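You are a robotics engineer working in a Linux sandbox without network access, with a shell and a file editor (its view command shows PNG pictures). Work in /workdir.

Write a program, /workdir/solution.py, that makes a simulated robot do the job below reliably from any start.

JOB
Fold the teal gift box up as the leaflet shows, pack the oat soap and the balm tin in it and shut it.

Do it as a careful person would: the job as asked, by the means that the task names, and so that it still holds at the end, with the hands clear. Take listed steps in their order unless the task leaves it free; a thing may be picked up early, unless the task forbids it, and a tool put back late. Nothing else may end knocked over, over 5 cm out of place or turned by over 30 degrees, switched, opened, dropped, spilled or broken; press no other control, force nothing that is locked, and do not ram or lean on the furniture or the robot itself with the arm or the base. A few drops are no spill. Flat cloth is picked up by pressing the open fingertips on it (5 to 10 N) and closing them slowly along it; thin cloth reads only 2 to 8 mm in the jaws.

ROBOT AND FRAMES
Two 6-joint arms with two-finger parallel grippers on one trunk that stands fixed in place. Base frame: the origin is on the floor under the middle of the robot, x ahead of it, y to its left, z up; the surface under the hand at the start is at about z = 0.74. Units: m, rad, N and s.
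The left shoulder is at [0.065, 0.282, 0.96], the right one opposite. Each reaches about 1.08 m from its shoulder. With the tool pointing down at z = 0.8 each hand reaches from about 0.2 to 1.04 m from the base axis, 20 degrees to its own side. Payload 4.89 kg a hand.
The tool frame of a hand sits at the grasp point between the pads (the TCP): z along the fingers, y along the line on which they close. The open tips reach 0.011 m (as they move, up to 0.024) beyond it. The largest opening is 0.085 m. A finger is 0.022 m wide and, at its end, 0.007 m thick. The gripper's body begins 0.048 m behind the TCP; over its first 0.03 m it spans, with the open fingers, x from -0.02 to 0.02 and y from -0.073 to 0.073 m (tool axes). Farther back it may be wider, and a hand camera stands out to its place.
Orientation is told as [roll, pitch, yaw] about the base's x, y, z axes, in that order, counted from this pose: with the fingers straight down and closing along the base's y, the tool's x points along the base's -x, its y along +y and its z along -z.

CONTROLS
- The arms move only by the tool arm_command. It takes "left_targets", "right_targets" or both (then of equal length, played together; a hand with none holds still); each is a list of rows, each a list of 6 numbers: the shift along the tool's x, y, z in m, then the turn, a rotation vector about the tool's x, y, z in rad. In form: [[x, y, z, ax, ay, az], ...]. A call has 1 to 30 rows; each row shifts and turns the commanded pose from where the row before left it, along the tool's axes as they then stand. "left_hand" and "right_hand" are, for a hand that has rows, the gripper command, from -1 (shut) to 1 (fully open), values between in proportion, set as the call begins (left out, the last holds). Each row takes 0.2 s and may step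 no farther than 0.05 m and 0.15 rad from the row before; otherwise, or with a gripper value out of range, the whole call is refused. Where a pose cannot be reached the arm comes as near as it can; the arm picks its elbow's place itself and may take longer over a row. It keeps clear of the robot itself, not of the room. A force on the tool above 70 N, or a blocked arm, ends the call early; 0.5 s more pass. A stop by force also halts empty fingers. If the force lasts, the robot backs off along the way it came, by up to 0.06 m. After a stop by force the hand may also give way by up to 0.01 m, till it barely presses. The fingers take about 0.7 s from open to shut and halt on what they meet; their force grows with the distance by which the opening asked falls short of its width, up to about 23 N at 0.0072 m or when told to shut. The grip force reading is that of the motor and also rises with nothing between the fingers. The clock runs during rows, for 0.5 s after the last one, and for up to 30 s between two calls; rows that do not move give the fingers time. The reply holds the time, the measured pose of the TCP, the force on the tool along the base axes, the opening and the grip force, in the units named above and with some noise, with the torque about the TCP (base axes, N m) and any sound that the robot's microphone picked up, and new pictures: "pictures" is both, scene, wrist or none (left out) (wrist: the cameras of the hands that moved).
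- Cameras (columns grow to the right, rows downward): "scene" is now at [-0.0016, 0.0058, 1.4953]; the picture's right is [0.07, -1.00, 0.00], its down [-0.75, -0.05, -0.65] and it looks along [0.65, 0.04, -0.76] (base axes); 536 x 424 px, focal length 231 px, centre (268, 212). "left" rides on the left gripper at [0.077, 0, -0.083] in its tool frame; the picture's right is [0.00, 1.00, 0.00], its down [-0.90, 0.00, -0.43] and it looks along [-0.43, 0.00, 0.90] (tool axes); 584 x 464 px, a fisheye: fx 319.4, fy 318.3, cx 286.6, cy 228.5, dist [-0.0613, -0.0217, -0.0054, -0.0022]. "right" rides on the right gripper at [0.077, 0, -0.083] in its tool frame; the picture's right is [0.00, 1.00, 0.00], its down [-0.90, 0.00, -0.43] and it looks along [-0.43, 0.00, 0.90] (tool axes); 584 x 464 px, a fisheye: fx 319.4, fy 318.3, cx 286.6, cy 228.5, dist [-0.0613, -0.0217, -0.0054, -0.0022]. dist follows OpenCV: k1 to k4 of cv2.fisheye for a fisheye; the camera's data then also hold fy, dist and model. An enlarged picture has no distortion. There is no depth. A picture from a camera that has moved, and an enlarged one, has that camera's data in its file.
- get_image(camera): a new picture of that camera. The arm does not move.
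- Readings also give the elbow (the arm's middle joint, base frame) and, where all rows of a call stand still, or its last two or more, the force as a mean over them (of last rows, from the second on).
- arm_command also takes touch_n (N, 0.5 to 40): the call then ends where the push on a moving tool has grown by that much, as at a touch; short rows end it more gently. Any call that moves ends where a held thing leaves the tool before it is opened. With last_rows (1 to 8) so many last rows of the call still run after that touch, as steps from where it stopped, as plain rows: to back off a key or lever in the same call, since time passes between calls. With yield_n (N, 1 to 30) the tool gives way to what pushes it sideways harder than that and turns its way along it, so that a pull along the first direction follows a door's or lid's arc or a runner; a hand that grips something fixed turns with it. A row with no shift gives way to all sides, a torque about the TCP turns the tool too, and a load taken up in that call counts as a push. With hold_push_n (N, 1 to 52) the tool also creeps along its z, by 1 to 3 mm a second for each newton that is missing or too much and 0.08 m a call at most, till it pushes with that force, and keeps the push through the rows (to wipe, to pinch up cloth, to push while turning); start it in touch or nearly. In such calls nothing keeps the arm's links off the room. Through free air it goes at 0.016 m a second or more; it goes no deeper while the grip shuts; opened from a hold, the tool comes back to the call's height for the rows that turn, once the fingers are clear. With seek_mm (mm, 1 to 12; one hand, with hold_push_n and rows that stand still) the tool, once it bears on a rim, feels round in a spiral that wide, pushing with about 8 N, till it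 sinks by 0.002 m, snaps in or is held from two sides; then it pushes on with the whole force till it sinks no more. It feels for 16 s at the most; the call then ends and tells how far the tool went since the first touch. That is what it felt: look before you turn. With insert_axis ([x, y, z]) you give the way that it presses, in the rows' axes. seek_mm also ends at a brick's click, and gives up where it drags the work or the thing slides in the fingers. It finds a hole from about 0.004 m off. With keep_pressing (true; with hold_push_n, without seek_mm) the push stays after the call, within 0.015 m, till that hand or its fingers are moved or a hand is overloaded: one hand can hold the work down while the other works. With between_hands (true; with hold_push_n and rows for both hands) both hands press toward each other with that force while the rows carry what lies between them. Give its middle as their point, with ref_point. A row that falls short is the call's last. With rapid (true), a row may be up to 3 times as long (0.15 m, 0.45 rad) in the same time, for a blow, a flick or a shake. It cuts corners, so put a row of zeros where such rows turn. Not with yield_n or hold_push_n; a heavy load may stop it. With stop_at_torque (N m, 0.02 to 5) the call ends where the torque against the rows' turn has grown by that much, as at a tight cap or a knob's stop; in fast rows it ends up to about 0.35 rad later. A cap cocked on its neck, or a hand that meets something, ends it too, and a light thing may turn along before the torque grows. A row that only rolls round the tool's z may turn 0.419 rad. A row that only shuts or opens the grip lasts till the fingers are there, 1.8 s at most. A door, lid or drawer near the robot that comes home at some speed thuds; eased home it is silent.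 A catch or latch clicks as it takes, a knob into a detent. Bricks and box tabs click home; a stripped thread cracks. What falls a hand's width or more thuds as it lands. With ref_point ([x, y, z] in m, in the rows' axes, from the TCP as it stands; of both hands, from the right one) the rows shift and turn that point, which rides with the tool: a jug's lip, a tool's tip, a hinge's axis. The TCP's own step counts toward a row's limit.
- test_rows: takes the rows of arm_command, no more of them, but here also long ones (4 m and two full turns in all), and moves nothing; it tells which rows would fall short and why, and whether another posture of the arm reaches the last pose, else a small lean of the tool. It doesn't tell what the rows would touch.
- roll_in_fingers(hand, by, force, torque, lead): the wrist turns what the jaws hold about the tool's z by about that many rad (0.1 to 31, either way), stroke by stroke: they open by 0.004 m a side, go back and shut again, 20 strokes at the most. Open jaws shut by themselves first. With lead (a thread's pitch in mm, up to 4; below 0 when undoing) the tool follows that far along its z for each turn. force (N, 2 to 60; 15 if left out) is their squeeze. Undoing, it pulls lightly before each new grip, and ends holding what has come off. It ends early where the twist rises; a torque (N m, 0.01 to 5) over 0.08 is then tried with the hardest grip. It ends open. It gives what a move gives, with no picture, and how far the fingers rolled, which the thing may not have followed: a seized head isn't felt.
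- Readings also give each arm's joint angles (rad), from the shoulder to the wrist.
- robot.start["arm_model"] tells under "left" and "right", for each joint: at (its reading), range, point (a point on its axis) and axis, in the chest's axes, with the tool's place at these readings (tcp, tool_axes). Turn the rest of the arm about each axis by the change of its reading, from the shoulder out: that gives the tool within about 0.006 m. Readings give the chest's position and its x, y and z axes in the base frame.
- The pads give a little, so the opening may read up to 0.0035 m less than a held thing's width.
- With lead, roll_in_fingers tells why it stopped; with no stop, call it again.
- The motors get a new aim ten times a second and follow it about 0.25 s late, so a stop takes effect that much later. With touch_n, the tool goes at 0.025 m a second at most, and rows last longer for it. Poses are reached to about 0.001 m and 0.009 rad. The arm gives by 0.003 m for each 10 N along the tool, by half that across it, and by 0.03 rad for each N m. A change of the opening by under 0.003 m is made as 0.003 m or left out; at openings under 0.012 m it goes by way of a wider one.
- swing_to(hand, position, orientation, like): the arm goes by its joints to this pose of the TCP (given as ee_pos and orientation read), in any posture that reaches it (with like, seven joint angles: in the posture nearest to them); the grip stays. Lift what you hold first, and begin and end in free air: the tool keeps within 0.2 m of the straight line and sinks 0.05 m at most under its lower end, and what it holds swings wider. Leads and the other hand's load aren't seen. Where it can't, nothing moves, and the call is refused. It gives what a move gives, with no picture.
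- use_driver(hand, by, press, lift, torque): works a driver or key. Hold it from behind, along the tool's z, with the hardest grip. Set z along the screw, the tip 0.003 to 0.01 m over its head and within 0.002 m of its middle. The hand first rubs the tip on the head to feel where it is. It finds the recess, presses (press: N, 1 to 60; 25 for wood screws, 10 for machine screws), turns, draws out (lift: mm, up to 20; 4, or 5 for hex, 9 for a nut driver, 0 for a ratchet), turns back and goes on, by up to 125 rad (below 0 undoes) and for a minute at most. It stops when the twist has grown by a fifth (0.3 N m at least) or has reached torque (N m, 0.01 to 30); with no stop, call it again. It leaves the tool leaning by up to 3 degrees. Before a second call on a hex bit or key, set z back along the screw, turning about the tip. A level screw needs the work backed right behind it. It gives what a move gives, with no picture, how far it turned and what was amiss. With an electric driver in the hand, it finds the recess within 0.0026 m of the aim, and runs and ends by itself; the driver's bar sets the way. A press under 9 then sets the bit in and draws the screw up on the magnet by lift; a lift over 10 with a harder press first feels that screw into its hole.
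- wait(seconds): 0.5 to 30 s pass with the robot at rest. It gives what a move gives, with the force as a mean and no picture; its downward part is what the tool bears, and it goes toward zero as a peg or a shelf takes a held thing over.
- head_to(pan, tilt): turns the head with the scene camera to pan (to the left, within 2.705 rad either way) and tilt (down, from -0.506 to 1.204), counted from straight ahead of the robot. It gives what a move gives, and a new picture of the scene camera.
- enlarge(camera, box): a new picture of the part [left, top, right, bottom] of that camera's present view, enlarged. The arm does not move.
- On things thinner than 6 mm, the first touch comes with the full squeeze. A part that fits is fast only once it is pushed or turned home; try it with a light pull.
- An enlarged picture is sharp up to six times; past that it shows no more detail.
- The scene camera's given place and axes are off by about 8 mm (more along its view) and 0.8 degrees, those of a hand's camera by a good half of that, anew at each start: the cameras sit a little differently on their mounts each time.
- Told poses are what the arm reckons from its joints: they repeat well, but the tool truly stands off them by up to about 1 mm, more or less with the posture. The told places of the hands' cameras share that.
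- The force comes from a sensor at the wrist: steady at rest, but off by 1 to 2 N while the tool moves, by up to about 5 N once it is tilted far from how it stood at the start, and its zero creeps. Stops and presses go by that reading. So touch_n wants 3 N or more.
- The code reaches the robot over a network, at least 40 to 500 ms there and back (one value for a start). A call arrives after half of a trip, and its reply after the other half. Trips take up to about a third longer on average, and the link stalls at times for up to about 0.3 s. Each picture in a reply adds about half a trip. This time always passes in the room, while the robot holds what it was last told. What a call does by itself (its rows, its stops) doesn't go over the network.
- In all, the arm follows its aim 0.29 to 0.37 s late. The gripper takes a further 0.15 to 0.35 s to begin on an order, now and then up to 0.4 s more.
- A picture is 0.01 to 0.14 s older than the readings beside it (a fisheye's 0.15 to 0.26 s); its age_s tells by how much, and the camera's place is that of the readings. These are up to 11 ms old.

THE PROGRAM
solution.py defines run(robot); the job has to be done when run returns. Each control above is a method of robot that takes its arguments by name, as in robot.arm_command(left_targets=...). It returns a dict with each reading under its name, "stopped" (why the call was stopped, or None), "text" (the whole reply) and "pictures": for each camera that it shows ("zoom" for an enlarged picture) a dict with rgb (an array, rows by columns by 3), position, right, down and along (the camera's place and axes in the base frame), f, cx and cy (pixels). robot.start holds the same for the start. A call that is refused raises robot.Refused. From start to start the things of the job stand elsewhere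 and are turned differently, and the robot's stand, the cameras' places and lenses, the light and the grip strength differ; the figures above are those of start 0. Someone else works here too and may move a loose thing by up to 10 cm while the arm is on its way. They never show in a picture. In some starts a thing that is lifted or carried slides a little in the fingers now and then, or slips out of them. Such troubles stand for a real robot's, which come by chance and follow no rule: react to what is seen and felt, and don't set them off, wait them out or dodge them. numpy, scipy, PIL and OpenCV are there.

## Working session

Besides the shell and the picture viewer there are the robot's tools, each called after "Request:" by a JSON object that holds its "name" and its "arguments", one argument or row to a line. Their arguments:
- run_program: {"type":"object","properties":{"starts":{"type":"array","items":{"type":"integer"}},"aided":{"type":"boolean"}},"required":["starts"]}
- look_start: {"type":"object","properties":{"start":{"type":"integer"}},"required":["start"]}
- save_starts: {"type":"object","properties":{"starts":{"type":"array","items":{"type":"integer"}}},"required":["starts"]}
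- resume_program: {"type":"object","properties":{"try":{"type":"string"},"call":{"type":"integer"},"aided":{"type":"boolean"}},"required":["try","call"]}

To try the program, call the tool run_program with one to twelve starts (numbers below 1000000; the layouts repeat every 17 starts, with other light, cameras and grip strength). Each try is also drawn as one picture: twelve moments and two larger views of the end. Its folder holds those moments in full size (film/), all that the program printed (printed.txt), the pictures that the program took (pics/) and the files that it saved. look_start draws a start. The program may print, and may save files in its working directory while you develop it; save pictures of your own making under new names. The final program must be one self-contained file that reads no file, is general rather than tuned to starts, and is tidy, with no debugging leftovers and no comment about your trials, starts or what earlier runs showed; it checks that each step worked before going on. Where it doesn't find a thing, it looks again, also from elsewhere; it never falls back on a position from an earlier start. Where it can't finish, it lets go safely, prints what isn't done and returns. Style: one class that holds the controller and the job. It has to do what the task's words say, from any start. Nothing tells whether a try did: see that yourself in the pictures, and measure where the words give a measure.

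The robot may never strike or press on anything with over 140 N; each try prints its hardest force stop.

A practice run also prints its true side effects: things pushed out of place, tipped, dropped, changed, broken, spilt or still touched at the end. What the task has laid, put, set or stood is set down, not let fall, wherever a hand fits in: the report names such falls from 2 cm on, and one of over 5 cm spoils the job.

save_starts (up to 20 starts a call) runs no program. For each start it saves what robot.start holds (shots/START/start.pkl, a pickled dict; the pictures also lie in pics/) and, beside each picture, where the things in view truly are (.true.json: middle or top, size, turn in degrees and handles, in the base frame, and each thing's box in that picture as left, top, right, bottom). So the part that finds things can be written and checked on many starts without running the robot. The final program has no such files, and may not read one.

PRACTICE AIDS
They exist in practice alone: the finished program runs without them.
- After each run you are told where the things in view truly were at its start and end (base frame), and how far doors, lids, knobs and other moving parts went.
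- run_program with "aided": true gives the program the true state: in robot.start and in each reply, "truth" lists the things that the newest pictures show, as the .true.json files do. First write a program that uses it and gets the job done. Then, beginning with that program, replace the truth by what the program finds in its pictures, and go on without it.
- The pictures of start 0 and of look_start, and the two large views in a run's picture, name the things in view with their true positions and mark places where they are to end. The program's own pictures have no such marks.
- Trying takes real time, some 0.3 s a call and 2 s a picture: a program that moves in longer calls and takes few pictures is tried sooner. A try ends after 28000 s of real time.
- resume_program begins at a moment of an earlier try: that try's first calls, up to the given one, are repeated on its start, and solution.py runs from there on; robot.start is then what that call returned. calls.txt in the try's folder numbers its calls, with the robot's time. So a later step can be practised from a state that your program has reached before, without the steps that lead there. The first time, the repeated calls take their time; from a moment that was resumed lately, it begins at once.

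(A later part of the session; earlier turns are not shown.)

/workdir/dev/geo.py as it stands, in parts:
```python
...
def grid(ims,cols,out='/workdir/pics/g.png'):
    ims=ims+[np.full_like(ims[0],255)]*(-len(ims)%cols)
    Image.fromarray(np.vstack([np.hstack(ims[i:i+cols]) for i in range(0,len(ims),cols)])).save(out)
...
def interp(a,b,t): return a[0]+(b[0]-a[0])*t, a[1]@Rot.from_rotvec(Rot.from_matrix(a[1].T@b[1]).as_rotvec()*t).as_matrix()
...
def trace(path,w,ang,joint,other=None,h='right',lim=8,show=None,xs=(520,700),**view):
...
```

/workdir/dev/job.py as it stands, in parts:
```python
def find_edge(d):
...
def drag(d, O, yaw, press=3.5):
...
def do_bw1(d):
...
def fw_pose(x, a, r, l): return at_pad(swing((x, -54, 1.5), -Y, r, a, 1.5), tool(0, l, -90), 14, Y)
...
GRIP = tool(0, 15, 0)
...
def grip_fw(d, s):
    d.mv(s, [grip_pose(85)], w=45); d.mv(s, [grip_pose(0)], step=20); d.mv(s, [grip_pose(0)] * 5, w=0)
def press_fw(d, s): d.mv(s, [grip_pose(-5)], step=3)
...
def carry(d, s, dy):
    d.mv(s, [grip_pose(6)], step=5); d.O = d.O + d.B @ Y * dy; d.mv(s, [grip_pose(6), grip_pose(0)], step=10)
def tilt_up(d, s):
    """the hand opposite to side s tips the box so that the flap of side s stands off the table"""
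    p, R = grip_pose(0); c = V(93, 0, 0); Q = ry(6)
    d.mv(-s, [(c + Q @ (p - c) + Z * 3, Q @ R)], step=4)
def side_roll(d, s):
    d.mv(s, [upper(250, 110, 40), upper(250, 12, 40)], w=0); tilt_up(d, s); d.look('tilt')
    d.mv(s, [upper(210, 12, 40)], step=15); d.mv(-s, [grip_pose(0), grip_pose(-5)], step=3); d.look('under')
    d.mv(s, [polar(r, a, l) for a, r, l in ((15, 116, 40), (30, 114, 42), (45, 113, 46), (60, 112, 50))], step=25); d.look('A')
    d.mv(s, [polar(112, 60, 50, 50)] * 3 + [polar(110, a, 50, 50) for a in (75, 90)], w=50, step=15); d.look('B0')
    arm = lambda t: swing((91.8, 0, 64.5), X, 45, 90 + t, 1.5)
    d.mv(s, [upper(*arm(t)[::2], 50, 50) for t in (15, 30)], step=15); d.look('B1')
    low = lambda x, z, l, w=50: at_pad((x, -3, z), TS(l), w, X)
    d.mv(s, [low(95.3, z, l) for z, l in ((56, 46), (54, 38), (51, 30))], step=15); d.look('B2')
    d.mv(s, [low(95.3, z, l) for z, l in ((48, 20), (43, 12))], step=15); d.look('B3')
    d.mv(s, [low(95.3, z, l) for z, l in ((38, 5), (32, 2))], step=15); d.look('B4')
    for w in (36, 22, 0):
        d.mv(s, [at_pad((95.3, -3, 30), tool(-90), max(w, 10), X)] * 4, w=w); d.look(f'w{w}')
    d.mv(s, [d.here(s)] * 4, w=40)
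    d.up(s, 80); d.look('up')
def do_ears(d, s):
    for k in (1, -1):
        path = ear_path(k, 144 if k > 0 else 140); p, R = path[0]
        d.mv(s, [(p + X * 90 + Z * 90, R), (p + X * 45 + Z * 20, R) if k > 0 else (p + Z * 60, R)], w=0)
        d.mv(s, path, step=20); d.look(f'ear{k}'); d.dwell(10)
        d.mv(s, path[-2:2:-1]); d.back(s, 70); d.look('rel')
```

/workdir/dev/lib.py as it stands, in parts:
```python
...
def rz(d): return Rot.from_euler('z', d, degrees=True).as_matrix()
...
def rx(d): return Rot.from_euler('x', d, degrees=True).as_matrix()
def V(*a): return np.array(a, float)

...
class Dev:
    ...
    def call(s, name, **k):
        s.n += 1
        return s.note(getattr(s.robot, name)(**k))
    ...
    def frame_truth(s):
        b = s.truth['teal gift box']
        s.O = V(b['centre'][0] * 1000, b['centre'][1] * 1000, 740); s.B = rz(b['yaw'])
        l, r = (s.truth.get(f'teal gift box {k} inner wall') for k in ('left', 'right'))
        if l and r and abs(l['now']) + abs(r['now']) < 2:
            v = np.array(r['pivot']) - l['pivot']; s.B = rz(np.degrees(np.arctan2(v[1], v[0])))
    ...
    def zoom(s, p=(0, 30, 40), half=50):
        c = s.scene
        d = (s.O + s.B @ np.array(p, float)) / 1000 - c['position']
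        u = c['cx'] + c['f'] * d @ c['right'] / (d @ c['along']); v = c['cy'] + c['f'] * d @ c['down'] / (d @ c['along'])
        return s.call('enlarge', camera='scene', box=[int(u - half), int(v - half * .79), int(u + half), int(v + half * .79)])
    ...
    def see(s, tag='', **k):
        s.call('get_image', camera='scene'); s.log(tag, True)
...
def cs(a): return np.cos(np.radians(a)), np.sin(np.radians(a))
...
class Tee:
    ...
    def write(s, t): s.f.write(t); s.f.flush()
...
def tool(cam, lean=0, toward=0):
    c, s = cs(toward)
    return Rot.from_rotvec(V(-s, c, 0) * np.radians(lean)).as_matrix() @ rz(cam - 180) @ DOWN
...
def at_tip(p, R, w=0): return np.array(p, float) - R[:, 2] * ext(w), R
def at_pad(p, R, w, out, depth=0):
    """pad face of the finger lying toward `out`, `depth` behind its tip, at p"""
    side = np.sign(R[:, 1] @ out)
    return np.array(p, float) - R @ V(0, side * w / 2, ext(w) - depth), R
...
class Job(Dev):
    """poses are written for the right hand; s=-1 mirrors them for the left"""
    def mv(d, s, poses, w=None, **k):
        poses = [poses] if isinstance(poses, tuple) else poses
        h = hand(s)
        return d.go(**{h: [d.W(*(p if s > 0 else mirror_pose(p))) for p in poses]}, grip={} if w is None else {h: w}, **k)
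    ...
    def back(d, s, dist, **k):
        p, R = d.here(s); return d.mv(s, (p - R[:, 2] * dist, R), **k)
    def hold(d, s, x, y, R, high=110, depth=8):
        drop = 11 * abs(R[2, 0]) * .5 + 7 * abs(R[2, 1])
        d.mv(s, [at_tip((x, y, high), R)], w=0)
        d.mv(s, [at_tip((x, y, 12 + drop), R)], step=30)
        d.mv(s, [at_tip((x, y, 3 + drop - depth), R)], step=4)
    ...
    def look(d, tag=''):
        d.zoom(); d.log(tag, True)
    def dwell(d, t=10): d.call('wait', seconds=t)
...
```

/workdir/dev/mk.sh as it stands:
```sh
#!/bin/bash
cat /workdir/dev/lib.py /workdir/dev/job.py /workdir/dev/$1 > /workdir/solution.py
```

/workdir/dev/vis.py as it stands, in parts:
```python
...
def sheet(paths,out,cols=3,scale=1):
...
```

```bash
cd /workdir/dev
cat > e16.py <<'EOF'
def run(robot):
    d = Job(robot); d.frame_truth(); lg = d.log; d.log = lambda *a: None
    a, b = find_edge(d); yaw = np.degrees(np.arctan2(*(b - a)[::-1]))
    for i in range(2): drag(d, (a + b) / 2 + (rz(yaw) @ V(0, 30, 0))[:2], yaw)
    d.log = lg; do_bw1(d)
    d.hold(-1, 5, 28, tool(0, 20, 30), high=40, depth=9)
    P = lambda p, l: at_pad(p, tool(0, l, -90), 14, Y)
    d.mv(1, [P((100, -135, 120), 40), P((65, -135, -18), 40)], w=0)
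    up = [fw_pose(65, *a) for a in ((40, 48, 38), (60, 47, 35), (80, 46, 30), (100, 46, 30), (120, 46, 30), (135, 46, 30), (151, 46, 30))]
    d.mv(1, [P((65, -102, -18), 40)] + [fw_pose(65, *a) for a in ((0, 48, 40), (20, 48, 40))] + up[:5], step=20); d.see('120')
    d.mv(1, up[5:], step=20); d.dwell(12); d.see('peak')
    d.mv(1, up[::-1], step=30); d.see('rest')
EOF
./mk.sh e16.py
```

```text
(no output)
```

Request:
{"name": "run_program", "arguments": {
  "starts": [0,5,15,30],
  "aided": true
}}

```text
start 0: the program ran to its end; ended at 101 s after 50 calls; force stops 0; side effects: gift box is still touched; picture: runs/029_start0/film.png
truly, at the start (base frame, m): teal gift box middle [0.635, 0.048, 0.741], turned -76.0 degrees; oat soap middle [0.715, 0.309, 0.749], turned 82.0 degrees; teal gift box inside top [0.639, 0.049, 0.743], turned -76.0 degrees; balm tin middle [0.594, -0.226, 0.749], turned 32.0 degrees; teal gift box right inner wall middle [0.682, -0.141, 0.741], turned to 0.0 degrees (shut 90.0, open 0.0); teal gift box right wall top middle [0.673, -0.108, 0.741], turned to 0.0 degrees (shut 90.0, open 0.0); teal gift box right outer wall middle [0.665, -0.074, 0.741], turned to -0.0 degrees (shut 90.0, open 0.0); teal gift box right front ear middle [0.581, -0.083, 0.741], turned to -0.0 degrees (shut 90.0, open 0.0); teal gift box left inner wall middle [0.589, 0.236, 0.741], turned to 0.0 degrees (shut 90.0, open 0.0); teal gift box right back ear middle [0.744, -0.043, 0.741], turned to 0.0 degrees (shut 90.0, open 0.0); teal gift box left wall top middle [0.597, 0.203, 0.741], turned to 0.0 degrees (shut 90.0, open 0.0); teal gift box left outer wall middle [0.606, 0.169, 0.741], turned to -0.0 degrees (shut 90.0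, open 0.0); teal gift box left front ear middle [0.527, 0.138, 0.741], turned to -0.0 degrees (shut 90.0, open 0.0); teal gift box left back ear middle [0.69, 0.178, 0.741], turned to 0.0 degrees (shut 90.0, open 0.0); teal gift box right lid wing middle [0.825, -0.014, 0.741], turned to 0.0 degrees (shut 90.0, open 0.0); teal gift box front wall middle [0.553, 0.027, 0.741], turned to 0.0 degrees (shut 90.0, open 0.0)
truly, at the end (base frame, m): teal gift box middle [0.51, 0.002, 0.741], turned -88.0 degrees; oat soap middle [0.715, 0.309, 0.749], turned 82.0 degrees; teal gift box inside top [0.514, 0.002, 0.743], turned -88.0 degrees; balm tin middle [0.589, -0.241, 0.749], turned 47.0 degrees; teal gift box back wall middle [0.596, 0.005, 0.742], turned to 0.0 degrees (shut 90.0, open 0.0); teal gift box right front ear middle [0.456, -0.114, 0.771], turned to -0.6 degrees (shut 90.0, open 0.0); teal gift box front wall middle [0.453, 0.0, 0.773], turned to 83.8 degrees (shut 90.0, open 0.0); teal gift box left back ear middle [0.59, 0.119, 0.742], turned to 0.0 degrees (shut 90.0, open 0.0); teal gift box left outer wall middle [0.506, 0.127, 0.741], turned to 0.0 degrees (shut 90.0, open 0.0); teal gift box left front ear middle [0.449, 0.114, 0.771], turned to -0.6 degrees (shut 90.0, open 0.0); teal gift box right outer wall middle [0.514, -0.123, 0.742], turned to 0.0 degrees (shut 90.0, open 0.0); teal gift box right back ear middle [0.598, -0.109, 0.742], turned to 0.0 degrees (shut 90.0, open 0.0); teal gift box lid middle [0.679, 0.008, 0.742], turned to -0.0 degrees (shut 90.0, open 0.0); teal gift box left wall top middle [0.505, 0.162, 0.742], turned to 0.0 degrees (shut 90.0, open 0.0); teal gift box right wall top middle [0.515, -0.158, 0.742],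 turned to -0.0 degrees (shut 90.0, open 0.0); teal gift box left lid wing middle [0.676, 0.113, 0.742], turned to 0.0 degrees (shut 90.0, open 0.0)
truly, parts that move: teal gift box right inner wall turns from 90 (shut) to 0 (open) degrees: 0 at the start, 0 to 0 on the way, 0 at the end; teal gift box right wall top turns from 90 (shut) to 0 (open) degrees: 0 at the start, 0 to 0 on the way, -0 at the end; teal gift box right outer wall turns from 90 (shut) to 0 (open) degrees: -0 at the start, -0 to 0.6 on the way, 0 at the end; teal gift box right front ear turns from 90 (shut) to 0 (open) degrees: -0 at the start, -12.3 to -0 on the way, -0.6 at the end; teal gift box left inner wall turns from 90 (shut) to 0 (open) degrees: 0 at the start, 0 to 0 on the way, 0 at the end; teal gift box right back ear turns from 90 (shut) to 0 (open) degrees: 0 at the start, 0 to 0 on the way, 0 at the end; teal gift box left wall top turns from 90 (shut) to 0 (open) degrees: 0 at the start, 0 to 0 on the way, 0 at the end; teal gift box left outer wall turns from 90 (shut) to 0 (open) degrees: -0 at the start, -0 to 0.7 on the way, 0 at the end
edge [array([480. , 199.9]), array([ 479.3, -199.5])]
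[25] tipped: L(-40,-103,17) F(0,0,2) w0   BW=-4 FW=-5 |(0,0,6) y-90 t6
[29] let: L(-40,-104,65) F(0,0,-1) w0    |(-3,-9,4) y-90 t5
[35] bw80: R(104,66,172) F(-0,-0,0) w45    |(-3,-11,1) y-90 t0
[38] bw rel: R(175,176,179) F(-1,-0,-0) w45    |(-3,-11,1) y-90 t0
[45] 120: R(65,-52,60) F(2,-4,1) w0   FW=112 |(1,4,1) y-88 t0
[48] peak: R(65,-34,47) F(1,-5,9) w0   FW=141 LFE=-12 RFE=-12 |(1,4,1) y-88 t0
[50] rest: R(65,-113,47) F(1,1,2) w0   FW=84 |(1,4,1) y-88 t0

start 5: the program ran to its end; ended at 108 s after 50 calls; force stops 0; side effects: gift box is still touched; picture: runs/029_start5/film.png
truly, at the start (base frame, m): teal gift box middle [0.708, 0.06, 0.741], turned -96.0 degrees; oat soap middle [0.799, 0.409, 0.749], turned -53.0 degrees; teal gift box inside top [0.712, 0.06, 0.743], turned -96.0 degrees; balm tin middle [0.663, -0.238, 0.749], turned -10.0 degrees; teal gift box left inner wall middle [0.728, 0.253, 0.741], turned to 0.0 degrees (shut 90.0, open 0.0); teal gift box right inner wall middle [0.688, -0.133, 0.741], turned to 0.0 degrees (shut 90.0, open 0.0); teal gift box right front ear middle [0.613, -0.044, 0.741], turned to -0.0 degrees (shut 90.0, open 0.0); teal gift box right wall top middle [0.692, -0.099, 0.741], turned to 0.0 degrees (shut 90.0, open 0.0); teal gift box left wall top middle [0.724, 0.219, 0.741], turned to 0.0 degrees (shut 90.0, open 0.0); teal gift box left front ear middle [0.636, 0.182, 0.741], turned to -0.0 degrees (shut 90.0, open 0.0); teal gift box right outer wall middle [0.695, -0.064, 0.741], turned to -0.0 degrees (shut 90.0, open 0.0); teal gift box left outer wall middle [0.721, 0.184, 0.741], turned to -0.0 degrees (shut 90.0, open 0.0); teal gift box left back ear middle [0.803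, 0.165, 0.741], turned to 0.0 degrees (shut 90.0, open 0.0); teal gift box front wall middle [0.623, 0.069, 0.741], turned to 0.0 degrees (shut 90.0, open 0.0); teal gift box right back ear middle [0.78, -0.062, 0.741], turned to 0.0 degrees (shut 90.0, open 0.0)
truly, at the end (base frame, m): teal gift box middle [0.561, 0.004, 0.741], turned -89.0 degrees; oat soap middle [0.799, 0.409, 0.749], turned -53.0 degrees; teal gift box inside top [0.565, 0.004, 0.743], turned -89.0 degrees; balm tin middle [0.663, -0.238, 0.749], turned -10.0 degrees; teal gift box back wall middle [0.643, 0.006, 0.757], turned to 29.8 degrees (shut 90.0, open 0.0); teal gift box right front ear middle [0.507, -0.111, 0.771], turned to -0.6 degrees (shut 90.0, open 0.0); teal gift box front wall middle [0.504, 0.002, 0.773], turned to 84.3 degrees (shut 90.0, open 0.0); teal gift box left back ear middle [0.639, 0.119, 0.756], turned to 0.0 degrees (shut 90.0, open 0.0); teal gift box left outer wall middle [0.558, 0.129, 0.741], turned to 0.0 degrees (shut 90.0, open 0.0); teal gift box lid middle [0.715, 0.007, 0.799], turned to -0.1 degrees (shut 90.0, open 0.0); teal gift box left front ear middle [0.501, 0.116, 0.771], turned to -0.6 degrees (shut 90.0, open 0.0); teal gift box right back ear middle [0.644, -0.108, 0.757], turned to 0.1 degrees (shut 90.0, open 0.0); teal gift box right outer wall middle [0.564, -0.121, 0.741], turned to -0.0 degrees (shut 90.0, open 0.0); teal gift box left wall top middle [0.557, 0.164, 0.742], turned to 0.0 degrees (shut 90.0, open 0.0); teal gift box right wall top middle [0.565, -0.156, 0.742], turned to 0.0 degrees (shut 90.0, open 0.0); teal gift box left lid wing middle [0.713, 0.113, 0.799], turned to 0.0 degrees (shut 90.0, open 0.0)
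truly, parts that move: teal gift box left inner wall turns from 90 (shut) to 0 (open) degrees: 0 at the start, 0 to 0 on the way, -0 at the end; teal gift box right inner wall turns from 90 (shut) to 0 (open) degrees: 0 at the start, 0 to 0 on the way, -0 at the end; teal gift box right front ear turns from 90 (shut) to 0 (open) degrees: -0 at the start, -14 to -0 on the way, -0.6 at the end; teal gift box right wall top turns from 90 (shut) to 0 (open) degrees: 0 at the start, 0 to 0.1 on the way, 0 at the end; teal gift box left wall top turns from 90 (shut) to 0 (open) degrees: 0 at the start, 0 to 0 on the way, 0 at the end; teal gift box left front ear turns from 90 (shut) to 0 (open) degrees: -0 at the start, -14 to -0 on the way, -0.6 at the end; teal gift box right outer wall turns from 90 (shut) to 0 (open) degrees: -0 at the start, -0 to 0.6 on the way, -0 at the end; teal gift box left outer wall turns from 90 (shut) to 0 (open) degrees: -0 at the start, -0 to 0.7 on the way, 0 at the end
edge [array([529.9, 199.5]), array([ 530.2, -200.1])]
[25] tipped: L(-39,-103,16) F(2,1,3) w0   BW=-4 FW=-6 |(0,0,6) y-89 t7
[29] let: L(-39,-104,64) F(1,-0,-0) w0    |(-2,-10,4) y-91 t5
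[35] bw80: R(104,67,172) F(-1,1,-0) w45   BW=71 lid=9 |(-3,-10,1) y-91 t0
[38] bw rel: R(175,176,178) F(-1,-1,0) w44   BW=30 |(-3,-10,1) y-91 t0
[45] 120: R(65,-53,61) F(1,-4,2) w0   BW=30 FW=111 |(1,3,1) y-89 t0
[48] peak: R(66,-34,47) F(3,-5,10) w0   BW=30 FW=142 LFE=-14 RFE=-14 |(1,3,1) y-89 t0
[50] rest: R(66,-113,47) F(1,0,2) w0   BW=30 FW=84 |(1,3,1) y-89 t0

start 15: the program ran to its end; ended at 100 s after 50 calls; force stops 0; side effects: gift box is still touched; picture: runs/029_start15/film.png
truly, at the start (base frame, m): teal gift box middle [0.686, 0.082, 0.741], turned -103.0 degrees; oat soap middle [0.843, 0.288, 0.749], turned -70.0 degrees; teal gift box inside top [0.69, 0.081, 0.743], turned -103.0 degrees; balm tin middle [0.653, -0.281, 0.749], turned 107.0 degrees; teal gift box left front ear middle [0.629, 0.211, 0.741], turned to -0.0 degrees (shut 90.0, open 0.0); teal gift box left inner wall middle [0.729, 0.271, 0.741], turned to 0.0 degrees (shut 90.0, open 0.0); teal gift box left wall top middle [0.721, 0.238, 0.741], turned to 0.0 degrees (shut 90.0, open 0.0); teal gift box left outer wall middle [0.714, 0.204, 0.741], turned to -0.0 degrees (shut 90.0, open 0.0); teal gift box right inner wall middle [0.643, -0.107, 0.741], turned to 0.0 degrees (shut 90.0, open 0.0); teal gift box right wall top middle [0.651, -0.074, 0.741], turned to 0.0 degrees (shut 90.0, open 0.0); teal gift box front wall middle [0.603, 0.101, 0.741], turned to 0.0 degrees (shut 90.0, open 0.0); teal gift box left back ear middle [0.793, 0.174, 0.741], turned to 0.0 degrees (shut 90.0, open 0.0); teal gift box right outer wall middle [0.658, -0.04, 0.741], turned to -0.0 degrees (shut 90.0, open 0.0); teal gift box right front ear middle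 [0.579, -0.01, 0.741], turned to -0.0 degrees (shut 90.0, open 0.0); teal gift box right back ear middle [0.743, -0.048, 0.741], turned to 0.0 degrees (shut 90.0, open 0.0); teal gift box back wall middle [0.77, 0.063, 0.741], turned to -0.0 degrees (shut 90.0, open 0.0)
truly, at the end (base frame, m): teal gift box middle [0.555, 0.005, 0.741], turned -90.0 degrees; oat soap middle [0.843, 0.288, 0.749], turned -70.0 degrees; teal gift box inside top [0.559, 0.005, 0.743], turned -90.0 degrees; balm tin middle [0.653, -0.281, 0.749], turned 107.0 degrees; teal gift box back wall middle [0.64, 0.005, 0.741], turned to -0.0 degrees (shut 90.0, open 0.0); teal gift box right front ear middle [0.496, -0.109, 0.771], turned to -5.1 degrees (shut 90.0, open 0.0); teal gift box front wall middle [0.498, 0.005, 0.773], turned to 84.7 degrees (shut 90.0, open 0.0); teal gift box left back ear middle [0.638, 0.119, 0.742], turned to 0.0 degrees (shut 90.0, open 0.0); teal gift box left outer wall middle [0.554, 0.13, 0.741], turned to 0.0 degrees (shut 90.0, open 0.0); teal gift box left front ear middle [0.495, 0.118, 0.771], turned to -5.1 degrees (shut 90.0, open 0.0); teal gift box right outer wall middle [0.555, -0.12, 0.741], turned to -0.0 degrees (shut 90.0, open 0.0); teal gift box right back ear middle [0.639, -0.108, 0.742], turned to 0.1 degrees (shut 90.0, open 0.0); teal gift box lid middle [0.724, 0.006, 0.742], turned to 0.1 degrees (shut 90.0, open 0.0); teal gift box left wall top middle [0.554, 0.165, 0.742], turned to 0.0 degrees (shut 90.0, open 0.0); teal gift box right wall top middle [0.556, -0.155, 0.742], turned to 0.1 degrees (shut 90.0, open 0.0); teal gift box left lid wing middle [0.724, 0.111, 0.742], turned to 0.0 degrees (shut 90.0, open 0.0)
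truly, parts that move: teal gift box left front ear turns from 90 (shut) to 0 (open) degrees: -0 at the start, -16.7 to -0 on the way, -5.1 at the end; teal gift box left inner wall turns from 90 (shut) to 0 (open) degrees: 0 at the start, 0 to 0 on the way, 0 at the end; teal gift box left wall top turns from 90 (shut) to 0 (open) degrees: 0 at the start, 0 to 0 on the way, 0 at the end; teal gift box left outer wall turns from 90 (shut) to 0 (open) degrees: -0 at the start, -0 to 0.5 on the way, 0 at the end; teal gift box right inner wall turns from 90 (shut) to 0 (open) degrees: 0 at the start, 0 to 0 on the way, -0 at the end; teal gift box right wall top turns from 90 (shut) to 0 (open) degrees: 0 at the start, 0 to 0.1 on the way, 0.1 at the end; teal gift box front wall turns from 90 (shut) to 0 (open) degrees: 0 at the start, -6 to 142.4 on the way, 84.7 at the end; teal gift box left back ear turns from 90 (shut) to 0 (open) degrees: 0 at the start, 0 to 0 on the way, 0 at the end
edge [array([530.1, 199.8]), array([ 530.5, -199.9])]
[25] tipped: L(-39,-103,16) F(-0,-0,2) w0   BW=-5 FW=-6 |(0,0,6) y-90 t7
[29] let: L(-39,-104,63) F(-0,-1,-0) w0    |(-4,-15,2) y-91 t2
[35] bw80: R(104,66,172) F(-1,0,-0) w45    |(-4,-15,1) y-91 t0
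[38] bw rel: R(175,176,178) F(-0,0,-0) w45    |(-4,-15,1) y-91 t0
[45] 120: R(65,-52,61) F(2,-4,1) w0   FW=113 |(1,4,1) y-90 t0
[48] peak: R(65,-34,47) F(3,-5,8) w0   FW=142 LFE=-17 RFE=-17 |(1,4,1) y-90 t0
[50] rest: R(65,-113,47) F(2,2,1) w0   FW=85 LFE=-5 RFE=-5 |(1,4,1) y-90 t0

start 30: the program ran to its end; ended at 99 s after 50 calls; force stops 0; side effects: gift box is still touched; picture: runs/029_start30/film.png
truly, at the start (base frame, m): teal gift box middle [0.625, -0.059, 0.741], turned -86.0 degrees; oat soap middle [0.769, 0.23, 0.749], turned -104.0 degrees; teal gift box inside top [0.629, -0.059, 0.743], turned -86.0 degrees; balm tin middle [0.658, -0.347, 0.749], turned -82.0 degrees; teal gift box left inner wall middle [0.61, 0.134, 0.741], turned to 0.0 degrees (shut 90.0, open 0.0); teal gift box left wall top middle [0.613, 0.1, 0.741], turned to 0.0 degrees (shut 90.0, open 0.0); teal gift box left outer wall middle [0.615, 0.065, 0.741], turned to -0.0 degrees (shut 90.0, open 0.0); teal gift box left back ear middle [0.7, 0.06, 0.741], turned to 0.0 degrees (shut 90.0, open 0.0); teal gift box right inner wall middle [0.64, -0.253, 0.741], turned to 0.0 degrees (shut 90.0, open 0.0); teal gift box right wall top middle [0.637, -0.219, 0.741], turned to 0.0 degrees (shut 90.0, open 0.0); teal gift box left front ear middle [0.532, 0.048, 0.741], turned to -0.0 degrees (shut 90.0, open 0.0); teal gift box right outer wall middle [0.634, -0.184, 0.741], turned to -0.0 degrees (shut 90.0, open 0.0); teal gift box right front ear middle [0.55, -0.179, 0.741], turned to -0.0 degrees (shut 90.0, open 0.0); teal gift box right back ear middle [0.717, -0.166, 0.741], turned to 0.0 degrees (shut 90.0, open 0.0); teal gift box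 left lid wing middle [0.786, 0.058, 0.741], turned to 0.0 degrees (shut 90.0, open 0.0); teal gift box front wall middle [0.54, -0.066, 0.741], turned to 0.0 degrees (shut 90.0, open 0.0)
truly, at the end (base frame, m): teal gift box middle [0.506, 0.002, 0.741], turned -90.0 degrees; oat soap middle [0.769, 0.23, 0.749], turned -104.0 degrees; teal gift box inside top [0.51, 0.002, 0.743], turned -90.0 degrees; balm tin middle [0.658, -0.347, 0.749], turned -82.0 degrees; teal gift box back wall middle [0.592, 0.003, 0.741], turned to 0.0 degrees (shut 90.0, open 0.0); teal gift box right front ear middle [0.448, -0.112, 0.771], turned to -5.2 degrees (shut 90.0, open 0.0); teal gift box front wall middle [0.449, 0.002, 0.773], turned to 84.7 degrees (shut 90.0, open 0.0); teal gift box left back ear middle [0.589, 0.117, 0.742], turned to 0.0 degrees (shut 90.0, open 0.0); teal gift box left outer wall middle [0.505, 0.127, 0.741], turned to 0.0 degrees (shut 90.0, open 0.0); teal gift box left front ear middle [0.446, 0.115, 0.771], turned to -5.2 degrees (shut 90.0, open 0.0); teal gift box right outer wall middle [0.507, -0.123, 0.741], turned to -0.0 degrees (shut 90.0, open 0.0); teal gift box right back ear middle [0.591, -0.111, 0.742], turned to 0.0 degrees (shut 90.0, open 0.0); teal gift box lid middle [0.676, 0.004, 0.741], turned to -0.0 degrees (shut 90.0, open 0.0); teal gift box left wall top middle [0.505, 0.162, 0.742], turned to 0.0 degrees (shut 90.0, open 0.0); teal gift box right wall top middle [0.507, -0.158, 0.742], turned to 0.0 degrees (shut 90.0, open 0.0); teal gift box left lid wing middle [0.675, 0.109, 0.742], turned to 0.0 degrees (shut 90.0, open 0.0)
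truly, parts that move: teal gift box left inner wall turns from 90 (shut) to 0 (open) degrees: 0 at the start, 0 to 0 on the way, 0 at the end; teal gift box left wall top turns from 90 (shut) to 0 (open) degrees: 0 at the start, 0 to 0 on the way, 0 at the end; teal gift box left outer wall turns from 90 (shut) to 0 (open) degrees: -0 at the start, -0 to 0.5 on the way, 0 at the end; teal gift box left back ear turns from 90 (shut) to 0 (open) degrees: 0 at the start, 0 to 0 on the way, 0 at the end; teal gift box right inner wall turns from 90 (shut) to 0 (open) degrees: 0 at the start, 0 to 0 on the way, 0 at the end; teal gift box right wall top turns from 90 (shut) to 0 (open) degrees: 0 at the start, 0 to 0 on the way, 0 at the end; teal gift box left front ear turns from 90 (shut) to 0 (open) degrees: -0 at the start, -16.6 to 0.1 on the way, -5.2 at the end; teal gift box right outer wall turns from 90 (shut) to 0 (open) degrees: -0 at the start, -0 to 0.4 on the way, -0 at the end
edge [array([479.1, 200.5]), array([ 480. , -199.9])]
[25] tipped: L(-38,-103,17) F(-0,1,3) w0   BW=-4 FW=-5 |(0,0,6) y-90 t7
[29] let: L(-39,-103,64) F(-0,-1,-0) w0    |(-4,-11,2) y-91 t1
[35] bw80: R(105,66,173) F(-1,-1,-1) w46    |(-4,-11,1) y-91 t0
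[38] bw rel: R(175,176,179) F(-1,-2,-1) w46    |(-4,-11,1) y-91 t0
[45] 120: R(66,-52,61) F(2,-7,0) w0   FW=114 |(1,3,1) y-90 t0
[48] peak: R(66,-34,48) F(1,-8,8) w0   FW=142 LFE=-17 RFE=-17 |(1,3,1) y-90 t0
[50] rest: R(66,-113,48) F(2,-2,0) w0   FW=85 LFE=-5 RFE=-5 |(1,3,1) y-90 t0
```

```bash
cd /workdir/dev
cat > e17.py <<'EOF'
def run(robot):
    d = Job(robot); d.call('get_image',camera='scene'); d.frame_truth()
    grip_fw(d,-1); d.look('grip'); carry(d,-1,55); press_fw(d,-1); d.look('carried'); d.frame_truth()
    do_ears(d,1); side_roll(d,1)
EOF
./mk.sh e17.py
```

```text
(no output)
```

Request:
{"name": "resume_program", "arguments": {
  "try": "024_start13",
  "call": 55,
  "aided": true
}}

```text
start 13: the program ran to its end; ended at 224 s after 50 calls; force stops 0; side effects: gift box is still touched; gift box front is still touched; picture: runs/030_start13/film.png
truly, at the start (base frame, m): teal gift box middle [0.625, -0.059, 0.741], turned -86.0 degrees; oat soap middle [0.769, 0.23, 0.749], turned -104.0 degrees; teal gift box inside top [0.629, -0.059, 0.743], turned -86.0 degrees; balm tin middle [0.658, -0.347, 0.749], turned -82.0 degrees; teal gift box left inner wall middle [0.61, 0.134, 0.741], turned to 0.0 degrees (shut 90.0, open 0.0); teal gift box right inner wall middle [0.64, -0.253, 0.741], turned to 0.0 degrees (shut 90.0, open 0.0); teal gift box left wall top middle [0.612, 0.1, 0.741], turned to 0.0 degrees (shut 90.0, open 0.0); teal gift box right wall top middle [0.637, -0.219, 0.741], turned to 0.0 degrees (shut 90.0, open 0.0); teal gift box left outer wall middle [0.615, 0.065, 0.741], turned to -0.0 degrees (shut 90.0, open 0.0); teal gift box left back ear middle [0.7, 0.061, 0.741], turned to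 0.0 degrees (shut 90.0, open 0.0); teal gift box right outer wall middle [0.634, -0.184, 0.741], turned to -0.0 degrees (shut 90.0, open 0.0); teal gift box right front ear middle [0.55, -0.179, 0.741], turned to -0.0 degrees (shut 90.0, open 0.0); teal gift box left front ear middle [0.532, 0.048, 0.741], turned to -0.0 degrees (shut 90.0, open 0.0); teal gift box right back ear middle [0.717, -0.166, 0.741], turned to 0.0 degrees (shut 90.0, open 0.0); teal gift box left lid wing middle [0.786, 0.059, 0.741], turned to 0.0 degrees (shut 90.0, open 0.0); teal gift box right lid wing middle [0.802, -0.151, 0.741], turned to 0.0 degrees (shut 90.0, open 0.0)
truly, at the end (base frame, m): teal gift box middle [0.577, 0.008, 0.742], turned -102.0 degrees; oat soap middle [0.769, 0.23, 0.749], turned -104.0 degrees; teal gift box inside top [0.581, 0.007, 0.743], turned -102.0 degrees; balm tin middle [0.658, -0.347, 0.749], turned -82.0 degrees; teal gift box front wall middle [0.524, 0.019, 0.773], turned to 89.8 degrees (shut 90.0, open 0.0); teal gift box left front ear middle [0.545, 0.131, 0.772], turned to -6.1 degrees (shut 90.0, open 0.0); teal gift box right lid wing middle [0.636, -0.111, 0.854], turned to 1.4 degrees (shut 90.0, open 0.0); teal gift box left outer wall middle [0.602, 0.131, 0.742], turned to 0.8 degrees (shut 90.0, open 0.0); teal gift box right front ear middle [0.52, -0.088, 0.772], turned to 46.7 degrees (shut 90.0, open 0.0); teal gift box right back ear middle [0.612, -0.115, 0.771], turned to 7.2 degrees (shut 90.0, open 0.0); teal gift box back wall middle [0.638, -0.004, 0.772], turned to 74.7 degrees (shut 90.0, open 0.0); teal gift box left wall top middle [0.61, 0.165, 0.742], turned to 1.2 degrees (shut 90.0, open 0.0); teal gift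 box lid middle [0.658, -0.008, 0.853], turned to 2.6 degrees (shut 90.0, open 0.0); teal gift box right outer wall middle [0.552, -0.114, 0.742], turned to 0.1 degrees (shut 90.0, open 0.0); teal gift box left back ear middle [0.661, 0.107, 0.77], turned to -0.9 degrees (shut 90.0, open 0.0); teal gift box right wall top middle [0.545, -0.148, 0.742], turned to 1.4 degrees (shut 90.0, open 0.0)
truly, parts that move: teal gift box left inner wall turns from 90 (shut) to 0 (open) degrees: 0 at the start, 0 to 1.2 on the way, 1.2 at the end; teal gift box right inner wall turns from 90 (shut) to 0 (open) degrees: 0 at the start, -1.5 to 4.9 on the way, -1.5 at the end; teal gift box left wall top turns from 90 (shut) to 0 (open) degrees: 0 at the start, -0.2 to 2.3 on the way, 1.2 at the end; teal gift box right wall top turns from 90 (shut) to 0 (open) degrees: 0 at the start, 0 to 5.4 on the way, 1.4 at the end; teal gift box left outer wall turns from 90 (shut) to 0 (open) degrees: -0 at the start, -0.8 to 2.5 on the way, 0.8 at the end; teal gift box left back ear turns from 90 (shut) to 0 (open) degrees: 0 at the start, -6 to 0 on the way, -0.9 at the end; teal gift box right outer wall turns from 90 (shut) to 0 (open) degrees: -0 at the start, -0 to 3.9 on the way, 0.1 at the end; teal gift box right front ear turns from 90 (shut) to 0 (open) degrees: -0 at the start, -17.9 to 97.2 on the way, 46.7 at the end
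[5] grip: L(-51,-54,31) F(2,1,0) w3   BW=79 FW=90 LFE=-6 lid=3 RFE=-6 |(0,0,2) y-92 t0
[9] carried: L(-51,-54,31) F(1,-2,12) w3   BW=79 FW=90 LFE=-6 lid=3 RFE=-6 |(-0,1,2) y-92 t0
[12] ear1: R(75,16,41) F(-1,-0,1) w0   BW=80 FW=90 LFE=-6 lid=3 RBE=7 RFE=-6 |(-2,1,2) y-91 t0
[16] rel: R(181,26,92) F(-2,1,1) w0   BW=80 FW=90 LFE=-6 RBE=7 RFE=-6 |(-2,1,2) y-92 t0
OFF 14 ["right joints allow a turn about the tool's z of: [2.443, -3.491]"]
[19] ear-1: R(91,-18,46) F(47,10,11) w0   BW=78 FW=91 LFE=-6 RBE=7 RFE=96 |(-25,1,3) y-87 t1
OFF 14 ["right joints allow a turn about the tool's z of: [2.443, -3.491]"]
[23] rel: R(131,-52,108) F(-1,-1,1) w0   BW=77 FW=90 LFE=-6 RBE=7 RFE=57 |(-11,-1,1) y-92 t0
[26] tilt: L(-54,-54,38) F(2,2,-0) w3   BW=77 FW=90 LFE=-6 lid=3 RFE=57 |(-11,1,15) y-102 t6
[29] under: L(-51,-54,29) F(-0,-1,8) w3   BW=76 FW=90 LFE=-6 lid=3 RBE=7 RFE=57 RIW=5 ROW=4 RWT=5 |(-10,1,2) y-102 t0
[31] A: R(173,-3,108) F(-1,0,1) w0   BW=75 FW=90 LFE=-6 RBE=7 RFE=57 |(-11,1,1) y-102 t0
[33] B0: R(131,-3,99) F(-1,-0,2) w50   BW=75 FW=90 LFE=-6 RBE=7 RFE=57 |(-11,1,1) y-102 t0
[35] B1: R(107,-3,92) F(-2,1,2) w50   BW=75 FW=90 LFE=-6 RBE=7 RFE=57 |(-11,1,1) y-102 t0
[37] B2: R(84,-3,81) F(-1,0,2) w50   BW=75 FW=90 LFE=-6 lid=3 RBE=7 RFE=56 |(-10,1,1) y-102 t0
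[39] B3: R(75,-3,68) F(-0,1,1) w50   BW=75 FW=90 LFE=-6 lid=3 RBE=7 RFE=55 |(-10,1,1) y-102 t0
[41] B4: R(71,-3,54) F(-1,0,1) w50   BW=75 FW=90 LFE=-6 lid=3 RBE=7 RFE=55 |(-10,1,1) y-102 t0
[43] w36: R(77,-3,53) F(-1,0,0) w36   BW=75 FW=90 LFE=-6 RBE=7 RFE=52 |(-10,1,1) y-102 t0
[45] w22: R(84,-3,53) F(-1,0,0) w22   BW=75 FW=90 LFE=-6 RBE=7 RFE=52 |(-10,1,1) y-102 t0
[47] w0: R(90,-3,53) F(-1,1,1) w0   BW=75 FW=90 LFE=-6 RBE=7 RFE=52 |(-10,1,1) y-102 t0
[50] up: R(90,-3,134) F(-1,0,0) w40   BW=75 FW=90 LFE=-6 lid=3 RBE=7 RFE=47 |(-10,1,2) y-102 t0
```

```bash
cd /workdir/dev; ls ../runs/030_start13/pics | grep png | tr '\n' ' '; python3 - <<'EOF'
import glob
from vis import *
ps=sorted(glob.glob('/workdir/runs/030_start13/pics/*zoom.png'))[2:8]
sheet(ps,'/workdir/pics/s.png',3,.85)
EOF
```

```text
076_scene.png 081_zoom.png 085_zoom.png 089_zoom.png 094_zoom.png 098_zoom.png 103_zoom.png 106_zoom.png 110_zoom.png 112_zoom.png 114_zoom.png 116_zoom.png 119_zoom.png 121_zoom.png 123_zoom.png 125_zoom.png 127_zoom.png 129_zoom.png 133_zoom.png 
```

View /workdir/pics/s.png

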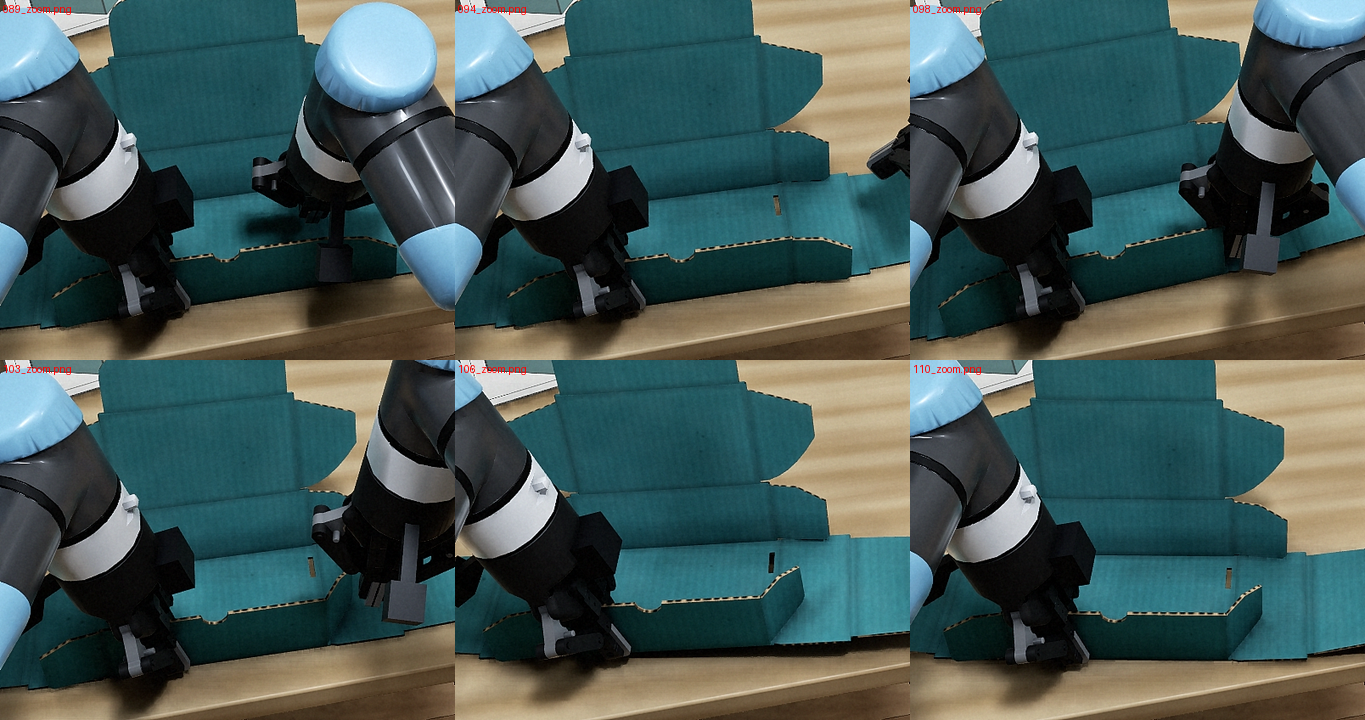

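```bash
cd /workdir/dev; cat >> job.py <<'EOF'
TIP = np.array([(a * x, b * y, z) for x, y, z in ((11, 7, 0), (7.5, 13, -7)) for a in (1, -1) for b in (1, -1)], float)
def touch(p, R, n, low=None):
    """shut fingertip resting on the plane through p with normal n, its foremost corner at p; low: height of its lowest corner"""
    C = TIP @ R.T; w = np.exp(-(C @ n - (C @ n).min()) / 1.5); c = w @ C / w.sum()
    q = np.array(p, float) - c; q += n * (-(q - p) @ n - (C @ n).min())
    if low is not None: q[2] = low - C[:, 2].min()
    return at_tip(q, R)
def ear_path(k, emax=146, wall=84):
    out = []; c0, s0 = cs(wall)
    for e in (-25, 0, 20, 40, 60, 80, 100, 116, 132, emax):
        c, n = cs(e); r = 38
        if k > 0:
            toward = np.interp(e, [0, 90, 145], [40, -30, -75]); R = tool(toward, np.interp(e, [0, 90, 145], [38, 32, 25]), toward)
            z = np.interp(e, [0, 100], [7, 12])
        else: R = tool(-20, 8, 0); z = 33
        nrm = V(n, k * c, 0)
        out.append(touch(V(90 + r * c, k * (54 + z * c0 - r * n), z) + nrm * 1.5, R, nrm, z))
    return out
def do_ears(d, s):
    for k in (1, -1):
        path = ear_path(k); p, R = path[0]
        d.mv(s, [(p + X * 90 + Z * 90, R), (p + X * 45 + Z * 20, R) if k > 0 else (p + Z * 60, R)], w=0)
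        d.mv(s, path[:4], step=20); d.look('40'); d.mv(s, path[4:7], step=20); d.look('100'); d.mv(s, path[7:], step=20); d.look(f'ear{k}'); d.dwell(10)
        d.mv(s, path[-2:3:-1]); d.back(s, 70); d.look('rel')
def grip_pose(z=0, x=45, wall=90):
    Q = rx(90 - wall); return at_tip(V(x, -54, 1.5 + z) + Q @ V(0, 0, 4), Q @ GRIP, 3)
def grip_fw(d, s, wall=85):
    d.mv(s, [grip_pose(85)], w=45); d.mv(s, [grip_pose(0, wall=wall)], step=20); d.mv(s, [grip_pose(0, wall=wall)] * 5, w=0)
def press_fw(d, s, wall=85): d.mv(s, [grip_pose(-6, wall=wall)], step=3)
def carry(d, s, dy):
    d.mv(s, [grip_pose(6, wall=85)], step=5); d.O = d.O + d.B @ Y * dy; d.mv(s, [grip_pose(6, wall=85), grip_pose(0, wall=85)], step=10)
EOF
cat > t1.py <<'EOF'
from geo import *
exec(open('job.py').read())
M=mirror_pose
import geo
_n=geo.near
geo.near=lambda *a:' '.join(t for t in _n(*a).split() if not(t.startswith('l.') and ':FW' in t))
g=(M(grip_pose(wall=85)),3); A={'BW':82,'FW':85}
print('ears'); ims=trace(ear_path(1),0,A,'RBE',g,lim=10,show=(1,4,9),az=-20,el=25,c=(60,0,70)); A['RBE']=90; ims+=trace(ear_path(-1),0,A,'RFE',g,lim=10,show=(1,5,9),az=-20,el=25,c=(60,0,70)); grid(ims,3)
EOF
python3 t1.py | cut -c1-220
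```

```text
ears
0 None r.pad+:table=7 r.pad-:table=7  q7=-2.3
1 3 r.pad+:table=7 r.pad+:RBE=-0 r.back+:RBE=-0 r.pad-:table=7 r.pad-:RBE=5 r.block:RLW=8  q7=-2.3
2 23 r.pad+:table=8 r.pad+:RBE=0 r.pad+:ROW=5 r.back+:RBE=1 r.pad-:table=8 r.pad-:RBE=5 r.pad-:ROW=6 r.block:RLW=2  q7=-2.1
3 42 r.pad+:table=9 r.pad+:RBE=-0 r.pad+:ROW=6 r.back+:RBE=1 r.pad-:table=9 r.pad-:RBE=4 r.pad-:ROW=6 r.block:RLW=9  q7=-1.7
4 61 r.pad+:table=10 r.pad+:RBE=-0 r.pad+:ROW=7 r.back+:RBE=2 r.pad-:table=10 r.pad-:RBE=4 r.pad-:ROW=7  q7=-1.4
5 80 r.pad+:RBE=-0 r.pad+:ROW=8 r.back+:RBE=2 r.pad-:RBE=3 r.pad-:ROW=8  q7=-1.0
6 100 r.pad+:RBE=0 r.pad+:ROW=9 r.back+:RBE=3 r.pad-:RBE=4 r.pad-:ROW=9  q7=-0.6
7 115 r.pad+:base=9 r.pad+:RBE=-0 r.pad+:ROW=9 r.back+:RBE=3 r.pad-:base=9 r.pad-:RBE=3 r.pad-:ROW=9  q7=-0.3
8 131 r.pad+:base=9 r.pad+:RBE=0 r.back+:RBE=4 r.pad-:base=9 r.pad-:RBE=3  q7=-0.1
9 144 r.pad+:base=9 r.pad+:RBE=-0 r.back+:RBE=4 r.pad-:base=9 r.pad-:RBE=2  q7=0.2
0 None   q7=-0.9
1 1 r.pad-:RFE=4 r.back-:RFE=-0  q7=-0.9
2 21 r.pad+:RFE=8 r.pad-:RFE=2 r.back-:RFE=0  q7=-0.9
3 39 r.pad+:RFE=3 r.pad-:RFE=-0 r.back-:RFE=-0  q7=-0.9
4 60 r.pad+:RFE=1 r.back+:RFE=7 r.pad-:RFE=0 r.back-:RFE=3  q7=-0.9
5 80 r.pad+:RFE=0 r.back+:RFE=3 r.pad-:RFE=1 r.back-:RFE=7  q7=-0.9
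6 100 r.pad+:RFE=-0 r.back+:RFE=1 r.pad-:RFE=3  q7=-0.9
7 116 r.pad+:RFE=1 r.back+:RFE=0 r.pad-:RFE=6  q7=-0.9
8 132 r.pad+:RFE=3 r.back+:RFE=0 r.pad-:RFE=9  q7=-0.9
9 146 r.pad+:RFE=4 r.back+:RFE=0  q7=-0.8
```

```bash
cd /workdir/dev; sed -i 's/np.interp(e, \[0, 90, 145\], \[38, 32, 25\])/np.interp(e, [30, 90, 145], [46, 34, 26])/' job.py; python3 t1.py | cut -c1-220 | head -11 | sed 's/r.pad[+-]:\(table\|ROW\|base\)=[0-9]* //g'
python3 - <<'EOF'
s=open('/workdir/dev/job.py').read()
s=s.replace("d.mv(-s, [grip_pose(0), grip_pose(-5)], step=3)","d.mv(-s, [grip_pose(0, wall=88), grip_pose(-6, wall=88)], step=3)").replace("p, R = grip_pose(0); c = V(93, 0, 0)","p, R = grip_pose(0, wall=86); c = V(93, 0, 0)")
open('/workdir/dev/job.py','w').write(s)
EOF
./mk.sh e17.py
```

```text
ears
0 None  q7=-2.4
1 4 r.pad+:RBE=0 r.back+:RBE=1 r.pad-:RBE=5  q7=-2.4
2 23 r.pad+:RBE=-0 r.back+:RBE=1 r.pad-:RBE=4  q7=-2.2
3 42 r.pad+:RBE=-0 r.back+:RBE=1 r.pad-:RBE=4  q7=-1.8
4 61 r.pad+:RBE=-0 r.back+:RBE=2 r.pad-:RBE=4  q7=-1.4
5 80 r.pad+:RBE=-0 r.back+:RBE=2 r.pad-:RBE=3  q7=-1.0
6 100 r.pad+:RBE=0 r.back+:RBE=3 r.pad-:RBE=4  q7=-0.6
7 115 r.pad+:RBE=-0 r.back+:RBE=3 r.pad-:RBE=3  q7=-0.3
8 131 r.pad+:RBE=0 r.back+:RBE=4 r.pad-:RBE=3  q7=-0.1
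9 144 r.pad+:RBE=-0 r.back+:RBE=4 r.pad-:RBE=2  q7=0.2
```

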